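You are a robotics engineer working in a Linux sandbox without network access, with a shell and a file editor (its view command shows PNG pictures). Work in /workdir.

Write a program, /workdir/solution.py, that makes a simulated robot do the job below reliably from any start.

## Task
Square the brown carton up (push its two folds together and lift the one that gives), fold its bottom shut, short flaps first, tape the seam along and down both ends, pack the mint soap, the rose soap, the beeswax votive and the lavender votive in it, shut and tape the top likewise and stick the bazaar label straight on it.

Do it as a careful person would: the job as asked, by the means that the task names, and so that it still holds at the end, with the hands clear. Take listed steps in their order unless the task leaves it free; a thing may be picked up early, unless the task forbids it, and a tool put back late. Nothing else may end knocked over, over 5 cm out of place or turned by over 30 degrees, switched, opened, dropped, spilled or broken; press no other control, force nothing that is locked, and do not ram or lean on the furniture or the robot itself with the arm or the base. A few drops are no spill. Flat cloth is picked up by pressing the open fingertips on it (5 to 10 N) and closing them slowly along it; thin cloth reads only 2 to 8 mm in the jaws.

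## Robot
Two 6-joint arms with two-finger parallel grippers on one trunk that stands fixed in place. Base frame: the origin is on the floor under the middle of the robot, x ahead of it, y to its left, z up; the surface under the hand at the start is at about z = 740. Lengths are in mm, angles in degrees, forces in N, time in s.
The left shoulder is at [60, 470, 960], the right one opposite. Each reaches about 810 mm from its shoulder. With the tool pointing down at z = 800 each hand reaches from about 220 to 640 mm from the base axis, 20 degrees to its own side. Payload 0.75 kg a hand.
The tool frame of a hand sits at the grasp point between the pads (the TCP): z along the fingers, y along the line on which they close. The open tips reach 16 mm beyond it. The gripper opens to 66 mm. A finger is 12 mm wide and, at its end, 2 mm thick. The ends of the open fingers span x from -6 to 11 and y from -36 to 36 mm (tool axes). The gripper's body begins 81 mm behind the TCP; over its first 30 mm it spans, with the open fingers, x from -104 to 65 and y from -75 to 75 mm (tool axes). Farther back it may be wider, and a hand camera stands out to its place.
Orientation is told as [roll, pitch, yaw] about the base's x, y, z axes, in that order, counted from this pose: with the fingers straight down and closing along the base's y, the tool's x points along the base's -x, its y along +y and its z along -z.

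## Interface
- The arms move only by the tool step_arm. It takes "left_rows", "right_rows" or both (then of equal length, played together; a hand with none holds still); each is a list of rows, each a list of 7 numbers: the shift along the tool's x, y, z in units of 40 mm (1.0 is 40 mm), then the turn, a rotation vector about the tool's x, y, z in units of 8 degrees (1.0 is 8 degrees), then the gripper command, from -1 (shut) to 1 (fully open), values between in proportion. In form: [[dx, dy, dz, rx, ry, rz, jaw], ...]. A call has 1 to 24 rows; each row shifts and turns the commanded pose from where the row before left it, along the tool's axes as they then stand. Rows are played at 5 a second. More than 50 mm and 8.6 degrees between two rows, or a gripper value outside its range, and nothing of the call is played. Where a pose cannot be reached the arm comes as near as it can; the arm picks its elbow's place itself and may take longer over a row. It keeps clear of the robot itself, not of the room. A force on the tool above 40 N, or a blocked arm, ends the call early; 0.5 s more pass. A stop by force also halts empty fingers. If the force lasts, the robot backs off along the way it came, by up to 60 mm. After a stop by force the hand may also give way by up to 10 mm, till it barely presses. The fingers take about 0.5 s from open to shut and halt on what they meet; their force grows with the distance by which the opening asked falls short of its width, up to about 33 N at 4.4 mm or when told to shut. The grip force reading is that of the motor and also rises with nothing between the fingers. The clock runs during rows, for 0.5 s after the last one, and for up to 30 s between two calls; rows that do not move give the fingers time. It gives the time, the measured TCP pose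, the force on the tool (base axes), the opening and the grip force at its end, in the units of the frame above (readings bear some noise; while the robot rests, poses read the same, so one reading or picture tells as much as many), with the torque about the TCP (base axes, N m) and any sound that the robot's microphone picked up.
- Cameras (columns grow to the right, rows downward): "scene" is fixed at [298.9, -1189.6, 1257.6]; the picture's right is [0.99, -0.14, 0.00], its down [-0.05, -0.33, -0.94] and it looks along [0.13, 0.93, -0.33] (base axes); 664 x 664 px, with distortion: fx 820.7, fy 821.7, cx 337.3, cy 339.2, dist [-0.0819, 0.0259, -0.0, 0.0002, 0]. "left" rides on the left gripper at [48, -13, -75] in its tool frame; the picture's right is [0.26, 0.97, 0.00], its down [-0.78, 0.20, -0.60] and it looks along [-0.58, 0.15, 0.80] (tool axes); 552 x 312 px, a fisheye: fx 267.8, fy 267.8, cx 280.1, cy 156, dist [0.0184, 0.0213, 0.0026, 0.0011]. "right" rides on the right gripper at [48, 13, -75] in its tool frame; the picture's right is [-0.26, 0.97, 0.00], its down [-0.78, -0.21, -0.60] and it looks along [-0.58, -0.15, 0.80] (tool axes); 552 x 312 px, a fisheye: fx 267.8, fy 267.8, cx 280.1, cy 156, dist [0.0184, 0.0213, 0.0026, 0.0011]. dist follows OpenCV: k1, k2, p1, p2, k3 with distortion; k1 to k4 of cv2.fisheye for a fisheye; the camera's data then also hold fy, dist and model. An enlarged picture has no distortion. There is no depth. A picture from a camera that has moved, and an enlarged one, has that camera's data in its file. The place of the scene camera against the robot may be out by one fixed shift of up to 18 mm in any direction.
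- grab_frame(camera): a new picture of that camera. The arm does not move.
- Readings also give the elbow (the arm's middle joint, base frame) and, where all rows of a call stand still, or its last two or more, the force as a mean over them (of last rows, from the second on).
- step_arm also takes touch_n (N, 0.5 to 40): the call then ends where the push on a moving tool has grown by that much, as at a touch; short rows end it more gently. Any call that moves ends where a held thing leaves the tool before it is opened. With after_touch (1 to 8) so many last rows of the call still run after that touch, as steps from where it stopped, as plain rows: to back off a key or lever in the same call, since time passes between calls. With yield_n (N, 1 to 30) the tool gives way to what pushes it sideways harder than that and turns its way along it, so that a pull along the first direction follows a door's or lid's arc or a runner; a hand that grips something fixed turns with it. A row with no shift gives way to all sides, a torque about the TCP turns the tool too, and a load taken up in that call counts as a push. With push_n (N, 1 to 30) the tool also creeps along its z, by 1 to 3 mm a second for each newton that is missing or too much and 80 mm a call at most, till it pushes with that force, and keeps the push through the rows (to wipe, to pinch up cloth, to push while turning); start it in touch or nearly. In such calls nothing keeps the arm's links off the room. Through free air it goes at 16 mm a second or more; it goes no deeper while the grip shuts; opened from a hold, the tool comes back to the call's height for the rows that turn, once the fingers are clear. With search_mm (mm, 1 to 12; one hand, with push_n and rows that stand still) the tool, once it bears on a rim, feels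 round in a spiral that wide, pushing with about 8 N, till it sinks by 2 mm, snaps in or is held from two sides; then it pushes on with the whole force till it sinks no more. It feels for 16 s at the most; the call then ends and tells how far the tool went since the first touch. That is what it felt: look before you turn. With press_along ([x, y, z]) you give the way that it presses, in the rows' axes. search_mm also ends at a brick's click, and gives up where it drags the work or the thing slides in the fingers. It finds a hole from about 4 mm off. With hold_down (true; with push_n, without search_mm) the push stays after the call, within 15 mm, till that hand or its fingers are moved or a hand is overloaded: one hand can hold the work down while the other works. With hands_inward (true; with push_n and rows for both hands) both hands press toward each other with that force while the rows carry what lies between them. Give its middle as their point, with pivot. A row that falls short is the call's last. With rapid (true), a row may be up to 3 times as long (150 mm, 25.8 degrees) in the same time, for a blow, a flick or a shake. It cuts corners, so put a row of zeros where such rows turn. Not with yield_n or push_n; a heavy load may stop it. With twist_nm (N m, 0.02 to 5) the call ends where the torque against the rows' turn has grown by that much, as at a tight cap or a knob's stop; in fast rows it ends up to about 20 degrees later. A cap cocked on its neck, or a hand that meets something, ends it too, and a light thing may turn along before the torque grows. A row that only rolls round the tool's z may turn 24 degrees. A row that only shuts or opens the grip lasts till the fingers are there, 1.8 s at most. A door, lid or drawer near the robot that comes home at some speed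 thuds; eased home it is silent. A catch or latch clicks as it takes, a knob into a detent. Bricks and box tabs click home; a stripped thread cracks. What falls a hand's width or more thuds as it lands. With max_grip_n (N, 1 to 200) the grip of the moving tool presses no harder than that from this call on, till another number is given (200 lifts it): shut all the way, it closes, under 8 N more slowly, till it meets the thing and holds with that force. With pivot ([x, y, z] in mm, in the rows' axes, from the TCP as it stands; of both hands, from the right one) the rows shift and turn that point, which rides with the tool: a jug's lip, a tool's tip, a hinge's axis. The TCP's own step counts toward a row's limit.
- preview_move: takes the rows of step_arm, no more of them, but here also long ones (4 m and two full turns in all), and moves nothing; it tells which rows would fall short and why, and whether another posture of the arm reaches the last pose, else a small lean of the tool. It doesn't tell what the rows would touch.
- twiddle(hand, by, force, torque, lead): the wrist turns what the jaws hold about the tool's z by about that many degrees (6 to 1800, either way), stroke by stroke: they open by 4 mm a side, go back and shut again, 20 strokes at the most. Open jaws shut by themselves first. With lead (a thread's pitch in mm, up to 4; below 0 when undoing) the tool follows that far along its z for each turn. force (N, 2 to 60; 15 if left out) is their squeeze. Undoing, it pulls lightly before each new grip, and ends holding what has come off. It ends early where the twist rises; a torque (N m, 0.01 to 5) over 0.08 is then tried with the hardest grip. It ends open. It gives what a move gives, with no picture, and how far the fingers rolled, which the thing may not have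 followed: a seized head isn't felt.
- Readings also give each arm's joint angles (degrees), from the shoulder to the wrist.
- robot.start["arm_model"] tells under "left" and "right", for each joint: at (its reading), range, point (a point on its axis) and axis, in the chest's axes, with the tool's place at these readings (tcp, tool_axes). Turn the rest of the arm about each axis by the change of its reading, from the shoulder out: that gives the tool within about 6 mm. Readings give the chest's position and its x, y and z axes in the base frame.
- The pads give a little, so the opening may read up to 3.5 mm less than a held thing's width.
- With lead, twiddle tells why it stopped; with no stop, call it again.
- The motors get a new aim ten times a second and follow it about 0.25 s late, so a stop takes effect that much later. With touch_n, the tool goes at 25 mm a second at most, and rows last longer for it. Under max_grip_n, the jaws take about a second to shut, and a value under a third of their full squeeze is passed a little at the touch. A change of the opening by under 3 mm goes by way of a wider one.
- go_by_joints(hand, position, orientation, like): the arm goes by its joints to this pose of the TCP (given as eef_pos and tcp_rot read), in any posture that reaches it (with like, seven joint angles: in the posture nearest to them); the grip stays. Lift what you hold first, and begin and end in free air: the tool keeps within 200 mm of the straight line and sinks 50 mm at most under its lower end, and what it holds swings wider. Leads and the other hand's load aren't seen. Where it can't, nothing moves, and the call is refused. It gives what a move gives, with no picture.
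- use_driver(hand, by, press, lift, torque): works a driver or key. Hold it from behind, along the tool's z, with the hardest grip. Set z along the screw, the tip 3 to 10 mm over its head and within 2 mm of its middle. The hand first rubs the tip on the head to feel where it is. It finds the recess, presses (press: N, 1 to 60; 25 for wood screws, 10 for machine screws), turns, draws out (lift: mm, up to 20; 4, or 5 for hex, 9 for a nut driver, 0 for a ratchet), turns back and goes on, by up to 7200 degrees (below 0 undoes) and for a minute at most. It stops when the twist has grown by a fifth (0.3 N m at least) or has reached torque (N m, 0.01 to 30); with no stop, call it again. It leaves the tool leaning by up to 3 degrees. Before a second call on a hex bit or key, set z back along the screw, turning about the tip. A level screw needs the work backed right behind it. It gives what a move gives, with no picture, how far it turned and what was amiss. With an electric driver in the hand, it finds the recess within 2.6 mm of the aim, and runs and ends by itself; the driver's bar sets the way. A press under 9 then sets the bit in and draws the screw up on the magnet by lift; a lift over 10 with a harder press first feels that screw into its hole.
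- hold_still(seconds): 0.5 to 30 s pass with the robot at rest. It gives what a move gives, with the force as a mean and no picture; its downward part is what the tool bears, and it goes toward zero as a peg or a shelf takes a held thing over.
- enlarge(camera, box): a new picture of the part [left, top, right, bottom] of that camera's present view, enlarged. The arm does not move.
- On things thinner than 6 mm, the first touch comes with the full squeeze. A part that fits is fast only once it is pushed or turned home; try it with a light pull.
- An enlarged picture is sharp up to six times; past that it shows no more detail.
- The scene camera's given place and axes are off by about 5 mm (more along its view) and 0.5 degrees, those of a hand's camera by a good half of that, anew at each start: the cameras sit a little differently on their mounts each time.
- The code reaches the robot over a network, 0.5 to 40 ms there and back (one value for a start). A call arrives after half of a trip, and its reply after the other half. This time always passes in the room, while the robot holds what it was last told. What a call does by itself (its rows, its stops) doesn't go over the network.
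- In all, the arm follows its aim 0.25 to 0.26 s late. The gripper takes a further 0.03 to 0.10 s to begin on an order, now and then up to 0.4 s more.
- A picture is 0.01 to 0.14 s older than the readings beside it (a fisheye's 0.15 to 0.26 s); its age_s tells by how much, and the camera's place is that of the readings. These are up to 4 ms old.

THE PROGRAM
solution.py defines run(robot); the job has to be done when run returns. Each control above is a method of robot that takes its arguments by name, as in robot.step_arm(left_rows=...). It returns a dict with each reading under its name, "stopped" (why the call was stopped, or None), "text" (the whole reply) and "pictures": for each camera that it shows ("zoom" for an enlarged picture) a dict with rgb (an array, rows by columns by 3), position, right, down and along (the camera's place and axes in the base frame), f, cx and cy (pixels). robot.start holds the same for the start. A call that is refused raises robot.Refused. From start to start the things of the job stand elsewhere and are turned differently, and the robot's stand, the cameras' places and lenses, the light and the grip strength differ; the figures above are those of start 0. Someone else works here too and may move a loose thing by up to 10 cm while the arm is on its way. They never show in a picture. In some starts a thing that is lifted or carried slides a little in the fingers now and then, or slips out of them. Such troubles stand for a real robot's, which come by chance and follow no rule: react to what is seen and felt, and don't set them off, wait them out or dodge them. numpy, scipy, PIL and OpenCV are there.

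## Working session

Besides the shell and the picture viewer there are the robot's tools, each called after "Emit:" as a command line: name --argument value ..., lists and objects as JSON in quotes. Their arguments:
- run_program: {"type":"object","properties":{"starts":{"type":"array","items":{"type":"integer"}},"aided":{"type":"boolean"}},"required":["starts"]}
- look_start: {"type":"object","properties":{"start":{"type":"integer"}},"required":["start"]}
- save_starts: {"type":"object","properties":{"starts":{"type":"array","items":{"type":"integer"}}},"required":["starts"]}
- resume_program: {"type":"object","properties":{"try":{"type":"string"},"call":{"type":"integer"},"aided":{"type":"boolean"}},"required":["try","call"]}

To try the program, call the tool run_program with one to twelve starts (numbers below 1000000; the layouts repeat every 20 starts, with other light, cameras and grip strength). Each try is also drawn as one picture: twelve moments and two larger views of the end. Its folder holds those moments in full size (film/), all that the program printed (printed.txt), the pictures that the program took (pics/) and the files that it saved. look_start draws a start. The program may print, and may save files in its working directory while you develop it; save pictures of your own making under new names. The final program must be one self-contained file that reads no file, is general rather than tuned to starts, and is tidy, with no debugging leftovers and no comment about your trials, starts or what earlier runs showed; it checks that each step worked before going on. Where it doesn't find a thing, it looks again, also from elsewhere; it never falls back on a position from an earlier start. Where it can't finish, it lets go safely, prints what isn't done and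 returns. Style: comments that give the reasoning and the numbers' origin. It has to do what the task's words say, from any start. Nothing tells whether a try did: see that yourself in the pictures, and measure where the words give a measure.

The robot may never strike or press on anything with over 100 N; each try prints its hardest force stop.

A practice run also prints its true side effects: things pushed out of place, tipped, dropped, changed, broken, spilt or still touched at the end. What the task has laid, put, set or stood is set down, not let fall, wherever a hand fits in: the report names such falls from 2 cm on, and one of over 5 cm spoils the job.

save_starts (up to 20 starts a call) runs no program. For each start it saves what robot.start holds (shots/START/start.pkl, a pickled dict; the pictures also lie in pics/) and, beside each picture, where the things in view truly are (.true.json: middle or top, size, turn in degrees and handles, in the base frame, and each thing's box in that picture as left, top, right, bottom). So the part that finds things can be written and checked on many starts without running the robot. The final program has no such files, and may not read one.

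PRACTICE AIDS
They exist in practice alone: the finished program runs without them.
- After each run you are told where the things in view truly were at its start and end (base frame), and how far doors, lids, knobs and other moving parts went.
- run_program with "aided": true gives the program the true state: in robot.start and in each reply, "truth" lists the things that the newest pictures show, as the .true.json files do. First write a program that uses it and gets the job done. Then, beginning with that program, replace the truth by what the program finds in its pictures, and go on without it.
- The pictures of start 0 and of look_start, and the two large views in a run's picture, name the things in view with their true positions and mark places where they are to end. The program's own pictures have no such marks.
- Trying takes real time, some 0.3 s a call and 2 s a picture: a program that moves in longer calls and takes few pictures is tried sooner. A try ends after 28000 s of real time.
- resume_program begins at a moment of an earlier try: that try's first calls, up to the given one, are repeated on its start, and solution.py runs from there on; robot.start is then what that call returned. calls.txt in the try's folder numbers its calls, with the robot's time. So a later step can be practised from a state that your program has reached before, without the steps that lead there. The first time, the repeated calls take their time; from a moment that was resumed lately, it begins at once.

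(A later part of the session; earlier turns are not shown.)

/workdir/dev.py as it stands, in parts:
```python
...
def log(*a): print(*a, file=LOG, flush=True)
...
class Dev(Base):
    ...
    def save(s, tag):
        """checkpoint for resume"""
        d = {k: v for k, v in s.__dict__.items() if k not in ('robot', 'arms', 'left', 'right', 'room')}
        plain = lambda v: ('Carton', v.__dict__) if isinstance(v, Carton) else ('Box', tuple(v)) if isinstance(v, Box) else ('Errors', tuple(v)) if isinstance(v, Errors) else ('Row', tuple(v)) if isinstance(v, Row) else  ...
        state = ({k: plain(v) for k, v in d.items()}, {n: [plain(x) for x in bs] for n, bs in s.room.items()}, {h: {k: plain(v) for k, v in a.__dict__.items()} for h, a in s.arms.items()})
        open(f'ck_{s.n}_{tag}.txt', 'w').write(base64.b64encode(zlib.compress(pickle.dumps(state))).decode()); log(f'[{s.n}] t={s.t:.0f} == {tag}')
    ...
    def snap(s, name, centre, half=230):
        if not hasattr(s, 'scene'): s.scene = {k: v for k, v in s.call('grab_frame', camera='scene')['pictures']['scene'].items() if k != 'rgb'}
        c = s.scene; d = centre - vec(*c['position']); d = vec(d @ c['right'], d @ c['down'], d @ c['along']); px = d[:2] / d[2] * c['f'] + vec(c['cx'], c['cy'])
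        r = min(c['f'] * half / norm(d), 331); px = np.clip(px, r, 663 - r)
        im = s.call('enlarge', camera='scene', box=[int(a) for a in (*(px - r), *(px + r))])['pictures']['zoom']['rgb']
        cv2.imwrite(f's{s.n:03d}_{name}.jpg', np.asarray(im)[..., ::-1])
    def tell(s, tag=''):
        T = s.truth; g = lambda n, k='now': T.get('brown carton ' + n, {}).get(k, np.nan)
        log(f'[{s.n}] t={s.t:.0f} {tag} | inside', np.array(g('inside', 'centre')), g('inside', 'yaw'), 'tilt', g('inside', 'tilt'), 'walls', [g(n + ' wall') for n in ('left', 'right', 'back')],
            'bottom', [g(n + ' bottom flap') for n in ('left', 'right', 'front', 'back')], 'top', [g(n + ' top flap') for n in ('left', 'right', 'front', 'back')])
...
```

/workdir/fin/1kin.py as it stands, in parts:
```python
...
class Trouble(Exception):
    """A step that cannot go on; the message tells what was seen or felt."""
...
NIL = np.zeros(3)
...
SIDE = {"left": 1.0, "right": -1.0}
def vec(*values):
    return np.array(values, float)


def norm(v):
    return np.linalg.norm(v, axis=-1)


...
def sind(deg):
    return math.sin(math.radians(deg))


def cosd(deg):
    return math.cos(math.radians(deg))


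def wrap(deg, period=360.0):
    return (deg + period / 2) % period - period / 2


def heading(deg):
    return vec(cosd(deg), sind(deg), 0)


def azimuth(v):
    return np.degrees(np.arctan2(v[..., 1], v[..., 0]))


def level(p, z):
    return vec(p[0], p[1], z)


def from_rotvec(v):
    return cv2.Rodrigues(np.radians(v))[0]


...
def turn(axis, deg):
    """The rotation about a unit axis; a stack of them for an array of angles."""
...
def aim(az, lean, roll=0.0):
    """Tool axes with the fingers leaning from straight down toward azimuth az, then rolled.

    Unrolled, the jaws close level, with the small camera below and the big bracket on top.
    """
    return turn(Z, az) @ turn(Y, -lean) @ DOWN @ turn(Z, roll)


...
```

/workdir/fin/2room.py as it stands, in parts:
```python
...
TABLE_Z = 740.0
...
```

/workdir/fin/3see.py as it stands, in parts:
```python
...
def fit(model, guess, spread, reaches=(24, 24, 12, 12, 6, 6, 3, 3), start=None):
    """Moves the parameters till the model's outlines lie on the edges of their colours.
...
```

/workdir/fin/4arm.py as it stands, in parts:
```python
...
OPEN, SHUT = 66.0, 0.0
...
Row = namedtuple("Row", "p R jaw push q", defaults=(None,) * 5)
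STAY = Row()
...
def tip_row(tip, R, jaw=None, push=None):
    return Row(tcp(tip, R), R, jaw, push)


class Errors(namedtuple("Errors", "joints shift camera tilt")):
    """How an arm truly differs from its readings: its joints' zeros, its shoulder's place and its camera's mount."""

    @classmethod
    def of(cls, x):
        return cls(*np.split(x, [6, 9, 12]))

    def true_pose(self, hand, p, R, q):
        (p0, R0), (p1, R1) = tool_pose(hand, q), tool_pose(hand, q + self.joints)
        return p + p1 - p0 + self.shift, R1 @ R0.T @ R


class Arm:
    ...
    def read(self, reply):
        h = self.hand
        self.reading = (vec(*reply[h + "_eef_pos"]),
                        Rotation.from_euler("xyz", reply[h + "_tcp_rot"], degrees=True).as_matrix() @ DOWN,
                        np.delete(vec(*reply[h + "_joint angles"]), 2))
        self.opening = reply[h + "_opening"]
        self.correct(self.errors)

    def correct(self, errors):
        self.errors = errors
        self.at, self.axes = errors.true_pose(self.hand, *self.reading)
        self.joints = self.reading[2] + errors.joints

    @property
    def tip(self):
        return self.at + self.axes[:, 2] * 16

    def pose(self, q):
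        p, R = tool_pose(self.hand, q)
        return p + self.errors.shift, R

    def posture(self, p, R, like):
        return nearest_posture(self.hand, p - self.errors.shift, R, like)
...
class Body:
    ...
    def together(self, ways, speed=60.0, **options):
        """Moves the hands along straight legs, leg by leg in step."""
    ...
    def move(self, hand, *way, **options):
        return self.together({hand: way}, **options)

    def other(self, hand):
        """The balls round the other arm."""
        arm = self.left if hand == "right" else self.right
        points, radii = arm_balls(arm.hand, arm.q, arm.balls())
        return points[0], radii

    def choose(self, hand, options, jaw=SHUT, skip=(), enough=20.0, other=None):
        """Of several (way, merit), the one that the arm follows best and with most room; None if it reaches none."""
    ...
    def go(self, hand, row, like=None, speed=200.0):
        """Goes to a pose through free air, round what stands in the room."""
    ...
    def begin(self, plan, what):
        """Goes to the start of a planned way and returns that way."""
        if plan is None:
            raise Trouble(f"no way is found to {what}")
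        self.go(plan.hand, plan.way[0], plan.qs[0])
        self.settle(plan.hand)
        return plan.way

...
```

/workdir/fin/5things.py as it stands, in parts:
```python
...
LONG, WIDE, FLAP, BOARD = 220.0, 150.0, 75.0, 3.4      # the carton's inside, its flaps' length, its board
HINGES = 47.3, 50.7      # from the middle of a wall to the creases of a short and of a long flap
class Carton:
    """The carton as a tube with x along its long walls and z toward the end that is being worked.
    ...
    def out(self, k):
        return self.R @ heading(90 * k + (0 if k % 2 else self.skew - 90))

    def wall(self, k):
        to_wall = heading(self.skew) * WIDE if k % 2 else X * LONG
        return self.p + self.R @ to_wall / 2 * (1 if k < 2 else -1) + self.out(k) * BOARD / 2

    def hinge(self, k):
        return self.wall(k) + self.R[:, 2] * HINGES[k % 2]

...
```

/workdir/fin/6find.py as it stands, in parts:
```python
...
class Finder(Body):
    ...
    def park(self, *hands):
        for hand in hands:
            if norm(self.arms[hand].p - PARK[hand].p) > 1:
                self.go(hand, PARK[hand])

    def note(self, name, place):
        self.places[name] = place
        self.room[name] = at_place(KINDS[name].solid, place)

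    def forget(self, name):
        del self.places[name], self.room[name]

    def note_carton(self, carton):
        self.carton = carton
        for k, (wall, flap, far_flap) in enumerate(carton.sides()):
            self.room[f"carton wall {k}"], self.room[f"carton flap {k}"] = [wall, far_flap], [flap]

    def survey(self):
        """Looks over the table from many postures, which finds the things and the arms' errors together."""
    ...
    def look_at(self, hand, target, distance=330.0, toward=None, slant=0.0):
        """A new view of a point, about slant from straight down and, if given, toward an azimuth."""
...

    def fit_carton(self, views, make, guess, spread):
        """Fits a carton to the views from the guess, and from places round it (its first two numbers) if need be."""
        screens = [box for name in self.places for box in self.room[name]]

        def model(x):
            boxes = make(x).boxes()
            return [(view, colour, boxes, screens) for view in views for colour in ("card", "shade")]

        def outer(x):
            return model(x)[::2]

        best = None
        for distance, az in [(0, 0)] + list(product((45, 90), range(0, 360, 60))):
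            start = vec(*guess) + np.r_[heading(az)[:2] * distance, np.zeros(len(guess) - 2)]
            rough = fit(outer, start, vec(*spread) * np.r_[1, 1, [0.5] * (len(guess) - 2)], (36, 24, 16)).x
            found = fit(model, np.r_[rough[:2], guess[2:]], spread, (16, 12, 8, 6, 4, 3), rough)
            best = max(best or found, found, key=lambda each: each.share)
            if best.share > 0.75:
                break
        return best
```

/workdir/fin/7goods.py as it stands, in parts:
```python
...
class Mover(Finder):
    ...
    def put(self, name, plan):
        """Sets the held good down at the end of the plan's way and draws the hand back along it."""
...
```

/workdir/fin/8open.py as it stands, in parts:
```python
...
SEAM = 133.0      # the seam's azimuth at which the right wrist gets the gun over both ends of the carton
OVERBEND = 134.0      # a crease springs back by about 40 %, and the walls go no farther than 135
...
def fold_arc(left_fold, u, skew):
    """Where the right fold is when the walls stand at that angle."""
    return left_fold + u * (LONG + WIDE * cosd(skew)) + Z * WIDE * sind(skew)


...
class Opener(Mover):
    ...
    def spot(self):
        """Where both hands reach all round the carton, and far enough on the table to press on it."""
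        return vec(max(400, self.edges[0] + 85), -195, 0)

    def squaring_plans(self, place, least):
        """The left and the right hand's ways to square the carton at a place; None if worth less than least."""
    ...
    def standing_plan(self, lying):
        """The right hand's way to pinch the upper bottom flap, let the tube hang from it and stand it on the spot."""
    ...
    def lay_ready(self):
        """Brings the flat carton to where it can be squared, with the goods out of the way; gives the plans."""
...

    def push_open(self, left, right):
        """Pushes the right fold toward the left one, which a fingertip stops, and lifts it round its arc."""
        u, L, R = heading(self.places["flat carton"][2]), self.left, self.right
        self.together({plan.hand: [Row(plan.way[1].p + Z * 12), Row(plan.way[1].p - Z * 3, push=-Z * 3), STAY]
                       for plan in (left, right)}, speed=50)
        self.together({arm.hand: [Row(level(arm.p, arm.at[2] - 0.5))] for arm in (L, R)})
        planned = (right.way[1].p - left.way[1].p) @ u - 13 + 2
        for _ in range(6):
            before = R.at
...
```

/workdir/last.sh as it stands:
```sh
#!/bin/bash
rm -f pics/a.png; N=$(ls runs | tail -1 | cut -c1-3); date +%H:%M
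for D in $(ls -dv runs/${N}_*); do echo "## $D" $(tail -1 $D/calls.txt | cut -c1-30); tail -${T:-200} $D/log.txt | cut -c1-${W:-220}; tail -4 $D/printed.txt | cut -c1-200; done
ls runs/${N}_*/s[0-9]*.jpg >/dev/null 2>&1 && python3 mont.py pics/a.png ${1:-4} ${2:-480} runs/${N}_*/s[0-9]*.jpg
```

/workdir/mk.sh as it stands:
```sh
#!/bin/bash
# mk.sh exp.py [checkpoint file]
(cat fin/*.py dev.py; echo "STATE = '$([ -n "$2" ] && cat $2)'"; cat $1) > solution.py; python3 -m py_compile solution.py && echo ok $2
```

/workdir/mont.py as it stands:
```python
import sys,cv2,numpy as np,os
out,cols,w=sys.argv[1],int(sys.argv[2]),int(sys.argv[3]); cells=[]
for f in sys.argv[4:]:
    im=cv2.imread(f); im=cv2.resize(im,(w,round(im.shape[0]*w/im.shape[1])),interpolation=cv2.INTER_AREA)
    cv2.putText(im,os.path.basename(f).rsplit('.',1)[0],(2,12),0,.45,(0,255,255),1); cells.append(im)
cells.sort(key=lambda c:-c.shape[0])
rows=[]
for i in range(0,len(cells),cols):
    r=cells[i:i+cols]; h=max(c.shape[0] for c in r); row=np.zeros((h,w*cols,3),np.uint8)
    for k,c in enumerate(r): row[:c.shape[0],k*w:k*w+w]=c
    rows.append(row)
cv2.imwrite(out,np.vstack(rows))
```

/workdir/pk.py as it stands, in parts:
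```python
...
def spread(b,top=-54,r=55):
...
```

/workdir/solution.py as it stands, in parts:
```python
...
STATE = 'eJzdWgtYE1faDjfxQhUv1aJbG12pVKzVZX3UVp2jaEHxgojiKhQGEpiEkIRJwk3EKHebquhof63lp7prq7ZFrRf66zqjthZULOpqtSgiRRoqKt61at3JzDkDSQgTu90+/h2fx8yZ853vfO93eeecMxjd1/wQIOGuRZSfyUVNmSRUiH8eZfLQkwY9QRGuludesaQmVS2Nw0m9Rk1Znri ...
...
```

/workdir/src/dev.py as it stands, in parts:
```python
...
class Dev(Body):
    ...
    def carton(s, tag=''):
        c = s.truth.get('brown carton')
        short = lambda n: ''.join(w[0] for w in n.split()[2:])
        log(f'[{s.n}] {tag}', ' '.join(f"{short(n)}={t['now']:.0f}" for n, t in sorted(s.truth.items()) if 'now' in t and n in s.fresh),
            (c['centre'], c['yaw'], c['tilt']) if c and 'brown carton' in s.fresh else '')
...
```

View /workdir/pics/a.png

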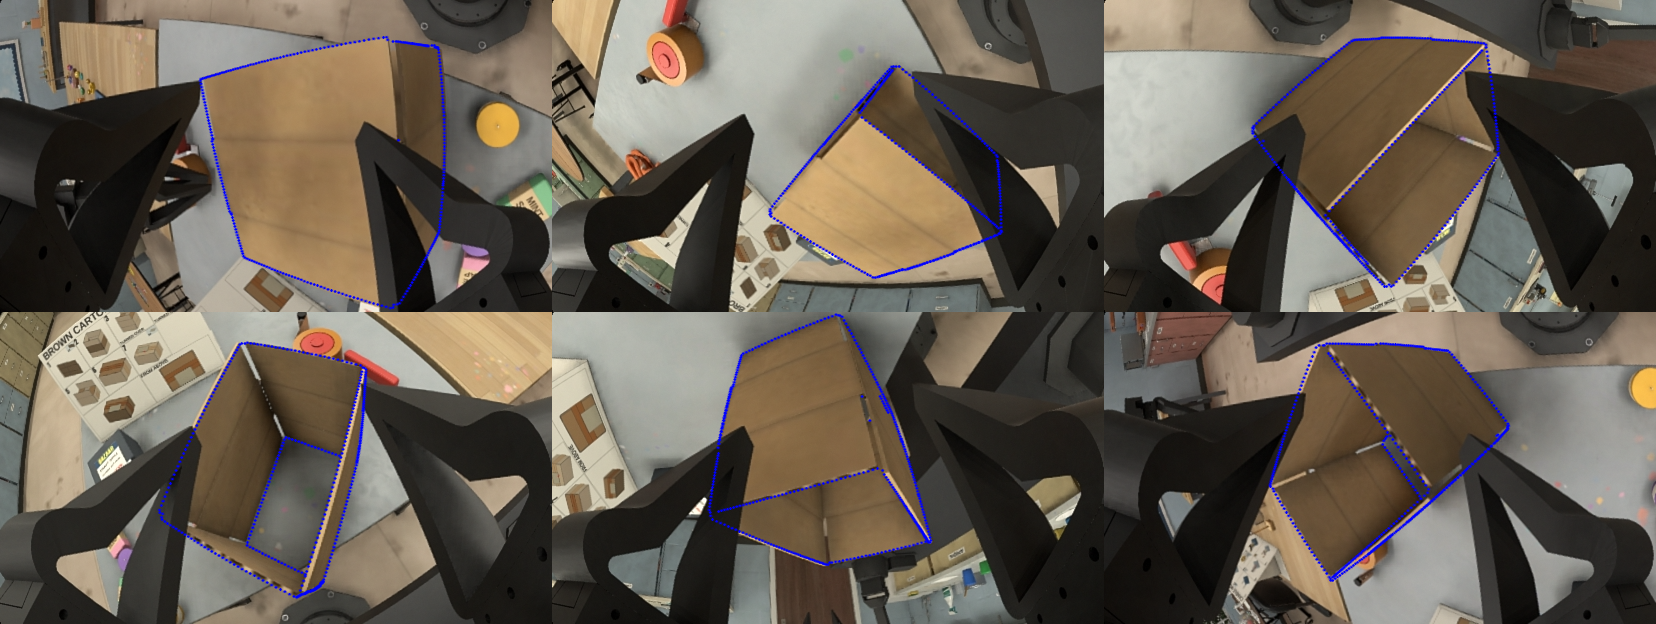

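```bash
cd /workdir; for f in fin/[1-8]*.py; do mv $f fin/0$(basename $f); done; python3 - <<'E'
s=open('fin/05things.py').read()
s=s.replace('''    @property
    def top(self):''','''    def by_hinge(self, k, inward, up, along=0.0):
        """A point by a standing carton's crease; along is counterclockwise, seen from above."""
        return self.hinge(k) - self.out(k) * inward + Z * up + np.cross(Z, self.out(k)) * along

    def on_flap(self, k, fold, r, along=0.0):
        return self.by_hinge(k, r * sind(fold), r * cosd(fold), along)

    @property
    def top(self):''')
s=s.replace('''    @property
    def yaw(self):''','''    @classmethod
    def standing(cls, x, y, yaw, skew, *folds):
        """On the edges of its far flaps while those are open, else on its shut bottom."""
        rise = BOARD / 2 if folds[5] > 45 else FLAP * cosd(folds[5])
        return cls(vec(x, y, TABLE_Z + rise + HINGES[1]), turn(Z, yaw), skew, folds)

    @property
    def yaw(self):''')
open('fin/05things.py','w').write(s)

s=open('fin/06find.py').read()
s=s[:s.index('    def fit_carton')]+'''    def fit_carton(self, views, make, guesses, spread):
        """The best fit of make(*numbers) to the views from the guesses, and from places round the first if need be."""
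        screens = [box for name in self.places for box in self.room[name]]

        def model(x):
            boxes = make(*x).boxes()
            return [(view, colour, boxes, screens) for view in views for colour in ("card", "shade")]

        def fitted(guess):
            # The outer outline pulls the place in from afar; the inner edges are too many for that.
            rough = fit(lambda x: model(x)[::2], guess, np.r_[spread[:3], vec(*spread[3:]) / 2], (36, 24, 16)).x
            return fit(model, np.r_[rough[:3], guess[3:]], spread, (16, 12, 8, 6, 4, 3), rough)

        found = [fitted(guess) for guess in guesses]
        for distance, az in product((45, 90), range(0, 360, 60)):
            if max(each.share for each in found) < 0.68:
                found.append(fitted(np.r_[guesses[0][:2] + heading(az)[:2] * distance, guesses[0][2:]]))
        return max(found, key=lambda each: each.share)

    def see_tube(self, make, guesses, spread, looks):
        """Looks from (hand, toward, slant) after another till the carton fits; tells whether it does."""
        views = []
        for hand, toward, slant in looks:
            views.append(self.look_at(hand, self.carton.p + Z * 40, 340, toward, slant))
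            found = self.fit_carton(views[-2:], make, guesses, spread)
            log(f'   [{self.n}] see', found.x, round(found.share, 2), found.count, found.doubt.max().round(1))
            if found.share > 0.6 and found.count > 60 and max(found.doubt[:2]) < 2:
                self.note_carton(make(*found.x))
                return True
        return False

    def see_carton(self, *changes, looks=(("right", None, 22), ("right", 60, 45), ("right", 0, 35))):
        """Finds the standing carton anew. Each change, as {side: fold}, is one way that its flaps may stand now."""
        c = self.carton
        guesses = [np.r_[c.p[:2], c.yaw % 360, c.skew, [change.get(k, c.folds[k]) for k in range(8)]] for change in changes or [{}]]
        sway = 0.1 if c.folds[5] > 45 else 5      # it sways on its long far flaps while they are open
        if not self.see_tube(Carton.standing, guesses, (20, 20, 8, 5, 15, 15, 15, 15, 0.1, sway, 0.1, sway), looks):
            raise Trouble("the carton is not seen standing")
        return self.carton
'''
open('fin/06find.py','w').write(s)

s=open('fin/08open.py').read()
a=s.index('    def push_open')
s=s[:a]+'''    def push_open(self, left, right, skew):
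        """Pushes the right fold toward the left one, which a fingertip stops, and lifts it round its arc."""
        u, L, R = heading(self.places["flat carton"][2]), self.left, self.right
        start = right.way[1].p - u * 7 - fold_arc(NIL, u, 2)
        flat = (right.way[1].p - left.way[1].p) @ u - 9      # between the hands, once both touch
        planted = (left, right) if skew < 6 else (left,)
        self.together({plan.hand: [Row(plan.way[1].p + Z * 12), Row(plan.way[1].p - Z * 3, push=-Z * 3), STAY]
                       for plan in planted}, speed=50)
        for arm in (self.arms[plan.hand] for plan in planted):
            self.move(arm.hand, Row(level(arm.p, arm.at[2] - 0.5)))
        if skew < 6:
            for _ in range(6):
                before = R.at
                self.move("right", Row(R.p - u * 6, push=-Z * 2 - u * 3))
                if (R.at - L.at) @ u < flat + 3 and (before - R.at) @ u < 3:
                    break
            start = R.at - fold_arc(NIL, u, 2)
        else:      # a fold that is already up does not lock, and gives way unfelt
            beside = fold_arc(start, u, skew) + (u * cosd(skew / 2) + Z * sind(skew / 2)) * 20
            self.move("right", Row(beside + Z * 40), Row(beside))

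        def arc(angle, force):
            """The fingertip stays in the notch between the fold's boards if it presses along the short wall."""
            inward = -u * cosd(angle) - Z * sind(angle)
            return Row(fold_arc(start, u, angle) + inward * min(2, angle / 20), push=inward * force)

        def lift(force, *angles, stay=STAY):
            nonlocal start
            before, way = L.at, [arc(max(angle, skew), force) for angle in angles]
            held = [stay._replace(push=u * 0.8 * force * cosd(angles[-1]))] * len(way)
            stop = self.together({"left": held, "right": way}, may_stop=True)
            start = start + u * min((L.at - before) @ u, 0)      # the carton follows as the left arm gives way
            return stop

        # The creases need 10 N along the carton to give, up to about 30 degrees, and then less and less.
        if lift(6, 2, 10) or lift(13, 10, 14, 14) or lift(12, 22, 30) or lift(8, 38, 45) or (R.at - L.at) @ u > flat - 30:
            self.together({"left": [Row(push=NIL)], "right": [Row(right.way[1].p + Z * 3, push=NIL)]})
            self.together({plan.hand: [plan.way[0]] for plan in (left, right)})
            return
        lift(6, 52, 60)
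        lift(5, 70, 80, stay=Row(L.p + left.way[2].p - left.way[1].p - u * 6, left.way[2].R))
        lift(5, 87, 95)
        self.move("left", Row(push=NIL), Row(L.p - L.R[:, 2] * 50), Row(L.p - u * 110 + Z * 150), speed=120)
        # Past upright, the fingertip's height alone sets the angle.
        there = np.linspace(95, OVERBEND, 6)
        self.move("right", *(arc(angle, 4) for angle in there), STAY, *(arc(angle, 0) for angle in there[::-1]),
                  Row(arc(90, 0).p + Z * 45), speed=50)

    def see_lying(self, *skews):
        """Finds the tube as it lies on a long wall; gives the place that it would have if it were flat."""
        c = self.carton
        fold = c.wall(3) - c.R[:, 0] * LONG / 2
        looks = ("right", 30, 50), ("left", -40, 45), ("right", 70, 30)
        if not self.see_tube(Carton.lying, [vec(*fold[:2], c.yaw, skew) for skew in skews], (20, 20, 8, 12), looks):
            raise Trouble("the carton is not seen lying")
        c = self.carton
        return level(c.wall(3) + c.R[:, 0] * WIDE / 2, c.yaw)

    def square(self):
        """Opens the flat carton till it stays nearly square by itself."""
        plans, skew = self.lay_ready(), 2.0
        for _ in range(5):
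            place = self.places["flat carton"]
            self.push_open(*plans, skew)
            self.forget("flat carton")
            self.note_carton(Carton.lying(*(place - heading(place[2]) * (LONG + WIDE) / 2)[:2], place[2], 80))
            self.park("left")
            place, skew = self.see_lying(80, 45, 15, 3), self.carton.skew
            if skew > 72:
                return
            self.note("flat carton", place)
            plans = self.squaring_plans(place, -30)
            if plans is None:
                break
            self.park("right")
            for plan in plans:
                rise = Z * WIDE * sind(skew) * (plan.hand == "right")
                self.go(plan.hand, plan.way[0]._replace(p=plan.way[0].p + rise), plan.qs[0])
        raise Trouble("the carton does not stay square")

    def stand_up(self):
        """Stands the squared tube on the spot, bottom flaps up."""
        for _ in range(3):
            lying = self.carton
            way = self.begin(self.standing_plan(lying), "pinch the carton's flap")
            self.move("right", Row(jaw=60), *way[1:3], speed=100)
            self.move("right", Row(jaw=SHUT), STAY, STAY, max_grip_n=200)
            log('   pinch', self.right.opening)
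            self.move("right", *way[3:7], speed=100)
            self.move("right", way[7], speed=40)
            self.move("right", Row(jaw=45), STAY, way[8])
            self.note_carton(Carton.standing(*self.spot[:2], SEAM, lying.skew, *[0] * 8))
            try:
                self.see_carton()
                return
            except Trouble:
                self.note_carton(lying)
                self.see_lying(lying.skew)
        raise Trouble("the carton could not be stood up")
'''
s=s.replace('''                self.note("flat carton", place)''','''                self.note("flat carton", place)''')
open('fin/08open.py','w').write(s)
E
cat > fin/09flaps.py <<'E'


# ---------------------------------------------------------------- folding the flaps

# Tip paths as (inward, up) from a flap's crease, with the force (inward, down) to push with. A flap is
# ploughed over level and only then pressed down, as a fingertip that sticks to it would drag the carton.
BACKSTOP = [(-70, 58, 0, 0), (-55, -15, 0, 0), (-5, -15, 0, 0), (-5, -15, 2.5, 0), (-5, -15, 3.5, 0),
            (-5, -15, 2.5, 0), (-5, -15, 0, 0), (-5, -15, 0, 0)]
FIRST_PLOUGH = [(-66, 90, 0, 0), (-56, 56, 0, 0), (-2, 60, 2, 0), (22, 58, 4, 0), (66, 48, 5, 3), (66, 25, 3, 6),
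                (58, 5, 0, 11), (58, 3, 0, 18)]
SECOND_PLOUGH = [(-55, -15, 0, 0), (-70, 58, 0, 0), (-58, 58, 0, 0), (-2, 64, 2, 0), (30, 62, 3, 0), (70, 56, 5, 2),
                 (110, 46, 4, 4), (108, 25, 2, 6), (106, 8, 1, 12), (106, 6, 0, 18)]


def ploughing(c, k, along, marks, R):
    return [tip_row(c.by_hinge(k, inward, up, along), R, SHUT, -c.out(k) * level_force - Z * down_force)
            for inward, up, level_force, down_force in marks]


def pointing(az, direction, roll):
    """Tool axes that are rolled about the level line at az, and then swung to point along direction."""
    axis = np.cross(heading(az), direction)
    return from_rotvec(axis / max(norm(axis), 1e-9) * math.degrees(math.asin(min(1, norm(axis))))) @ aim(az, 90, roll)


def clamping(hand, centre, yaw, roll, lean, gap=0.0, force=10.0):
    """A shut fingertip on the middle of an end wall, pressing toward the other hand."""
    az = yaw + 180 * (hand == "left")
    R = pointing(az, aim(az if hand == "left" or lean == 90 else 100, lean)[:, 2], roll)
    return tip_row(centre - heading(az) * (LONG / 2 + BOARD + gap), R, SHUT, heading(az) * force)


class Folder(Opener):
    """Folds the flaps of the standing carton, and shifts it or turns it over."""

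    def bend_short(self, k):
        """Bends a short flap over by a light pinch; the table takes the couple, so the carton stays put."""
        c, options = self.carton, []
        az, first = azimuth(c.out(k)), c.folds[k]
        for roll, side, along, last in product((90, -90), (0, -10, 10, -20, 20), (0, -15, 15), (10, 25)):
            def pose(fold, lean, r=61):
                # Once the flap turns on between the fingertips, its edge parts them.
                gape = (c.out(k) * cosd(lean) + Z * sind(lean)) * (FLAP - r) * sind(fold - lean)
                return tip_row(c.on_flap(k, fold, r, along) - gape / 2, aim(az, lean, roll) @ turn(Y, side))
            way = [pose(first, first, 105)._replace(jaw=50)] + [pose(fold, fold) for fold in np.linspace(first, 30, 4)]
            way += [pose(30 + 55 * t, 30 + (last - 30) * t) for t in np.linspace(0, 1, 9)[1:]]
            options.append((way, -abs(side) / 10 - abs(along) / 10 - last / 20))
        plan = self.choose("right", options, SHUT, (f"carton flap {k}", "carton wall"))
        way = self.begin(plan, "pinch a short flap")
        self.move("right", way[1], speed=80)
        self.move("right", Row(jaw=SHUT), *[STAY] * 5, max_grip_n=7)
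        self.move("right", *way[2:], speed=40)
        p = self.right.p
        self.move("right", Row(jaw=40), STAY, STAY, Row(p + Z * 30 - c.out(k) * 10), Row(p + Z * 85), speed=80, max_grip_n=200)

    def crease_short(self, k):
        """Squeezes a bent short flap against its own wall. It springs back by 45 %, and so comes to lie level."""
        c, options = self.carton, []
        az, first, r = azimuth(c.out(k)), c.folds[k], 43
        marks = [(r * sind(first) - 3, 80, OPEN), (r * sind(first) - 3, r * cosd(first) + 12, OPEN)]
        marks += [(r * sind(fold), r * cosd(fold) + 2, OPEN) for fold in np.linspace(first, 110, 5)]
        marks += [(33, -28, 45), (21, -37, 26), (9, -40, 10)]      # the inner fingertip, and the opening
        for roll, side, along in product((90, -90), (0, -10, 10), (0, -12, 12)):
            R = aim(az, 0, roll) @ turn(Y, side)
            options.append(([tip_row(c.by_hinge(k, inward - jaw / 2, up, along), R, jaw) for inward, up, jaw in marks],
                            -abs(side) / 10 - abs(along) / 10))
        way = self.begin(self.choose("right", options, OPEN, (f"carton flap {k}", "carton wall")), "crease a short flap")
        self.move("right", *way[1:], STAY, STAY, speed=70)
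        self.move("right", *way[-2:-6:-1], Row(way[0].p + Z * 5), speed=70)

    def fold_short_flaps(self):
        for k in (0, 2):
            for _ in range(5):
                fold = self.carton.folds[k]
                if fold > 84:      # any higher, and the long flaps jam on it
                    break
                if fold < 25:
                    self.bend_short(k)
                    self.see_carton({k: 42}, {k: 20}, {})
                else:
                    self.crease_short(k)
                    self.see_carton({k: 92}, {k: 68}, {})
                self.tell(f'short {k}')
            if self.carton.folds[k] <= 84:
                raise Trouble("a short flap does not stay down")

    def shut_long_flaps(self):
        """Shuts the near flap against a backstop, then the far one; the left finger stays to hold both down."""
        c = self.carton
        self.park(*SIDE)
        options = [(ploughing(c, 3, 25, BACKSTOP + SECOND_PLOUGH[:1], R) + ploughing(c, 3, 62, SECOND_PLOUGH[1:], R),
                    -abs(yaw) / 10 - abs(lean - 68) / 2)
                   for yaw, lean in product(range(0, 60, 10), (60, 65, 70)) for R in [aim(c.yaw + 90 + yaw, lean, 180)]]
        left = self.begin(self.choose("left", options, SHUT, ("carton",)), "shut the far long flap")
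        options = [(ploughing(c, 1, -15, FIRST_PLOUGH, aim(c.yaw - 90 + yaw, lean)), -abs(yaw) / 10 - abs(lean - 40) / 3)
                   for yaw, lean in product((-20, 0, 20, 40), (35, 40, 45, 50))]
        plan = self.choose("right", options, SHUT, ("carton flap 1", "carton flap 3"), other=self.other("left"))
        right = self.begin(plan, "shut the near long flap")
        self.together({"left": left[1:len(BACKSTOP)], "right": right[1:]})
        self.move("left", *left[len(BACKSTOP):])
        self.move("right", Row(push=NIL), Row(self.right.p + Z * 60))
        self.note_carton(Carton(c.p, c.R, c.skew, np.r_[[90] * 4, c.folds[4:]]))

    def clamp_plans(self, ways, what):
        """Both hands' plans, the best pair of those that ways(hand, sense, roll) gives for either sense."""
        pairs = [[self.choose(hand, [(ways(hand, sense, roll), 0) for roll in range(-180, 180, 30)], SHUT, ("carton",), 40)
                  for hand in SIDE] for sense in (1, -1)]
        pairs = [pair for pair in pairs if all(pair)]
        if not pairs:
            raise Trouble(f"no way is found to {what}")
        self.park(*SIDE)
        return {plan.hand: self.begin(plan, what) for plan in max(pairs, key=lambda pair: min(plan.worth for plan in pair))}

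    def carry(self, over):
        """Takes the carton between two fingertips and slides it to the spot; with over, turns it over on the way."""
        c = self.carton
        grasp = level(c.p, c.p[2] - 34 if over else c.p[2] + 5)      # by its centre of mass
        goal = level(self.spot, TABLE_Z + c.top[2] - grasp[2] + 1 if over else grasp[2])

        def way(hand, sense, roll):
            lean, end = 72 if hand == "left" else 60, roll + 180 * sense * SIDE[hand] * over
            marks = [(grasp + Z * 60, c.yaw, roll, lean, 35, 0), (grasp, c.yaw, roll, lean, 25, 0),
                     (grasp, c.yaw, roll, lean, 0, 0), (grasp, c.yaw, roll, lean, 0, 10 if over else 6)]
            if over:      # in the air, the tips point at each other and roll as one
                marks += [(grasp + Z * 50, c.yaw, roll, lean)] + [(vec(415, -170, 945), 95, each, 90) for each in np.linspace(roll, end, 7)]
                marks += [(goal + Z * 50, SEAM, end, lean)]
            marks += [(goal, SEAM, end, lean, 0, 10 if over else 6), (goal, SEAM, end, lean, 0, 0),
                      (goal, SEAM, end, lean, 25, 0), (goal + Z * 80, SEAM, end, lean, 35, 0)]
            return [clamping(hand, *mark) for mark in marks]

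        ways = self.clamp_plans(way, "turn the carton over" if over else "shift the carton")
        self.together({hand: each[1:] for hand, each in ways.items()})
        folds = np.roll(c.folds, 4) if over else c.folds
        self.note_carton(Carton.standing(*goal[:2], SEAM, 180 - c.skew if over else c.skew, *folds))
        self.park("left")
        self.see_carton()

    def centre(self):
        """Brings the carton back to where the gun reaches both of its ends."""
        for _ in range(4):
            off = self.carton.p - self.spot
            if abs(off[0]) < 16 and abs(off[1]) < 22 and abs(wrap(self.carton.yaw - SEAM)) < 6:
                return
            self.carry(False)
        raise Trouble("the carton could not be brought to its spot")
E
cat > exp.py <<'E'
@guarded
def run(b):
    STATE or b.survey(); b.stage='square'
    b.square(); b.tell('squared'); b.save('lying'); b.stage='stand'
    b.stand_up(); b.tell('stands'); b.save('stands'); b.stage='short'
    b.fold_short_flaps(); b.snap('short',b.carton.p,250); b.save('short'); b.stage='centre'
    b.centre(); b.tell('centred'); b.save('centred'); b.stage='long'
    b.shut_long_flaps(); b.snap('long',b.carton.p,250); b.see_carton(looks=(('right',133,40),('right',80,30))); b.tell('shut'); b.save('shut')
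E
./mk.sh exp.py runs/068_start1/ck_43_survey.txt
```

```text
ok runs/068_start1/ck_43_survey.txt
```

Emit:
resume_program --try "068_start1" --call 43 --aided true

```text
start 1: the program ran to its end; ended at 371 s after 129 calls; force stops 0; side effects: bazaar carton front bottom is still touched; bazaar carton back bottom is still touched; picture: runs/070_start1/film.png
truly, at the start (base frame, mm): brown carton middle [381.0, -147.0, 742.0], turned -97.0 degrees; mint soap middle [339.0, 46.0, 753.0], turned 58.0 degrees; brown carton inside top [337.0, -141.0, 818.0], turned -97.0 degrees; rose soap middle [600.0, -125.0, 753.0], turned 38.0 degrees; beeswax votive middle [461.0, 15.0, 758.0], turned 168.0 degrees; lavender votive middle [427.0, 91.0, 758.0], turned 20.0 degrees; bazaar label middle [571.0, 117.0, 815.0], turned -86.0 degrees; brown carton left wall middle [385.0, -112.0, 748.0], turned to 2.0 degrees (shut 90.0, open 0.0); brown carton back wall middle [363.0, -296.0, 751.0], turned to 178.0 degrees (shut 90.0, open 0.0); brown carton front bottom flap middle [293.0, -136.0, 742.0], turned to 0.0 degrees (shut 90.0, open 0.0); brown carton left bottom flap middle [301.0, -102.0, 748.0], turned to 0.0 degrees (shut 90.0, open 0.0); brown carton front top flap middle [469.0, -158.0, 742.0], turned to 0.0 degrees (shut 90.0, open 0.0); brown carton left top flap middle [470.0, -122.0, 748.0], turned to 0.0 degrees (shut 90.0, open 0.0); brown carton back bottom flap middle [274.0, -285.0, 751.0], turned to 0.0 degrees (shut 90.0, open 0.0); brown carton back top flap middle [451.0, -307.0, 751.0], turned to 0.0 degrees (shut 90.0, open 0.0); label feeder middle [597.0, 119.0, 777.0], turned -86.0 degrees
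truly, at the end (base frame, mm): brown carton middle [353.0, -231.0, 866.0], turned -49.0 degrees; mint soap middle [339.0, 47.0, 753.0], turned 58.0 degrees; brown carton inside top [411.0, -181.0, 911.0], turned -49.0 degrees; rose soap middle [600.0, -125.0, 753.0], turned 38.0 degrees; beeswax votive middle [463.0, 27.0, 758.0], turned 165.0 degrees; lavender votive middle [290.0, 147.0, 758.0], turned -10.0 degrees; bazaar label middle [571.0, 117.0, 815.0], turned -86.0 degrees; brown carton left bottom flap middle [363.0, -129.0, 910.0], turned to 93.9 degrees (shut 90.0, open 0.0); brown carton front bottom flap middle [382.0, -206.0, 916.0], turned to 90.4 degrees (shut 90.0, open 0.0); brown carton left wall middle [340.0, -99.0, 866.0], turned to 87.4 degrees (shut 90.0, open 0.0); brown carton back bottom flap middle [446.0, -159.0, 932.0], turned to 67.2 degrees (shut 90.0, open 0.0); brown carton left top flap middle [340.0, -99.0, 781.0], turned to -0.0 degrees (shut 90.0, open 0.0); brown carton right bottom flap middle [463.0, -238.0, 912.0], turned to 91.0 degrees (shut 90.0, open 0.0); brown carton back wall middle [473.0, -135.0, 866.0], turned to 92.6 degrees (shut 90.0, open 0.0); brown carton front top flap middle [357.0, -228.0, 777.0], turned to 7.0 degrees (shut 90.0, open 0.0); brown carton right wall middle [487.0, -268.0, 866.0], turned to 87.4 degrees (shut 90.0, open 0.0)
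truly, parts that move: brown carton left wall turns from 90 (shut) to 0 (open) degrees: 2 at the start, 2 to 121.4 on the way, 87.4 at the end; brown carton back wall turns from 90 (shut) to 0 (open) degrees: 178 at the start, 58.6 to 178 on the way, 92.6 at the end; brown carton front bottom flap turns from 90 (shut) to 0 (open) degrees: 0 at the start, -8 to 90.4 on the way, 90.4 at the end; brown carton left bottom flap turns from 90 (shut) to 0 (open) degrees: 0 at the start, -0.2 to 168.9 on the way, 93.9 at the end; brown carton front top flap turns from 90 (shut) to 0 (open) degrees: 0 at the start, -0.9 to 7.9 on the way, 7 at the end; brown carton left top flap turns from 90 (shut) to 0 (open) degrees: 0 at the start, 0 to 0 on the way, -0 at the end; brown carton back bottom flap turns from 90 (shut) to 0 (open) degrees: 0 at the start, -7.2 to 67.2 on the way, 67.2 at the end; brown carton back top flap turns from 90 (shut) to 0 (open) degrees: 0 at the start, 0 to 5.2 on the way, 1.3 at the end
```

```bash
cd /workdir; ./last.sh 3 400
```

```text
23:05
## runs/070_start1 172 371.3 s grab_frame
   [89] see [403.4 -29.4 -98.2  76.7] 0.83 165 0.8
[89] t=168 squared | inside nan -98.0 tilt nan walls [76.6, 76.6, 103.4] bottom [0.0, -0.0, 0.1, 0.0] top [0.0, -0.0, 0.1, 0.0]
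[89] t=168 == lying
   pinch 2.8
   [99] see [ 382.8 -191.   133.1   76.3    0.2    3.    -2.8   -2.6    0.     2.7    0.    -1. ] 0.81 174 1.4
[99] t=188 stands | inside nan -46.0 tilt nan walls [75.7, 75.7, 104.3] bottom [0.0, -0.0, 0.1, -1.5] top [0.0, -0.0, 0.1, 0.1]
[99] t=188 == stands
   [109] see [ 410.2 -236.1  134.4   78.6   14.6    0.9    0.    -4.3    0.     1.9   -0.    -1.7] 0.86 131 1.4
[109] t=212 short 0 | inside nan -45.0 tilt nan walls [78.6, 78.6, 101.4] bottom [15.1, 0.0, -1.4, -1.4] top [0.0, -0.0, -0.9, 0.1]
   [117] see [ 412.6 -258.3  127.    84.6   36.6   -3.5    0.1   -2.3   -0.     1.5   -0.    -1.3] 0.9 210 5.0
[117] t=233 short 0 | inside nan -53.0 tilt nan walls [84.9, 84.9, 95.1] bottom [39.2, 0.0, -1.5, -1.4] top [0.0, -0.0, 0.8, 0.1]
   [123] see [ 410.2 -251.6  124.9   85.3   41.9   -1.1   -0.8    1.    -0.    -0.9   -0.     1.2] 0.88 206 0.9
[123] t=251 short 0 | inside nan -55.0 tilt nan walls [84.6, 84.6, 95.4] bottom [151.5, 0.0, -1.4, -1.4] top [-0.0, -0.0, 0.2, 0.9]
   [131] see [ 410.1 -250.3  124.6   84.4   88.6   -2.6   -0.7   -0.1   -0.    -1.2   -0.     1.4] 0.89 235 1.0
[131] t=271 short 0 | inside nan -55.0 tilt nan walls [84.0, 84.0, 96.0] bottom [154.8, 0.0, -1.4, -1.4] top [-0.0, -0.0, -0.3, 1.4]
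   [138] see [ 407.9 -233.2  121.1   86.8   95.    -4.8   40.5   -2.    -0.    -0.6   -0.     0.8] 0.9 198 12.9
[138] t=293 short 2 | inside nan -59.0 tilt nan walls [87.3, 87.3, 92.7] bottom [104.3, 40.7, -1.4, -1.3] top [-0.0, -0.0, -0.6, 0.8]
   [144] see [ 418.4 -245.1  119.6   87.4   89.4   -5.    89.    -1.    -0.    -1.    -0.     1.7] 0.8 187 11.0
[144] t=306 short 2 | inside nan -60.0 tilt nan walls [87.4, 87.3, 92.6] bottom [96.0, 96.5, -1.4, -1.3] top [-0.0, -0.0, -0.6, 1.0]
[146] t=306 == short
   [156] see [ 400.3 -194.1  131.9   87.6   96.    -1.5   93.8   -0.6   -0.    -0.4   -0.1    1.7] 0.94 206 1.4
[156] t=332 centred | inside nan -47.0 tilt nan walls [87.4, 87.4, 92.6] bottom [96.0, 96.5, -1.4, -1.3] top [-0.0, -0.0, 0.5, 1.1]
[156] t=332 == centred
   [172] see [ 408.  -186.8  131.6   87.    81.3   89.8   90.    89.6   -0.     3.2   -0.1    1.7] 0.88 126 15.0
[172] t=371 shut | inside nan -49.0 tilt nan walls [87.4, 87.4, 92.6] bottom [93.9, 91.0, 90.4, 67.2] top [-0.0, -0.0, 7.0, 1.3]
[172] t=371 == shut
```

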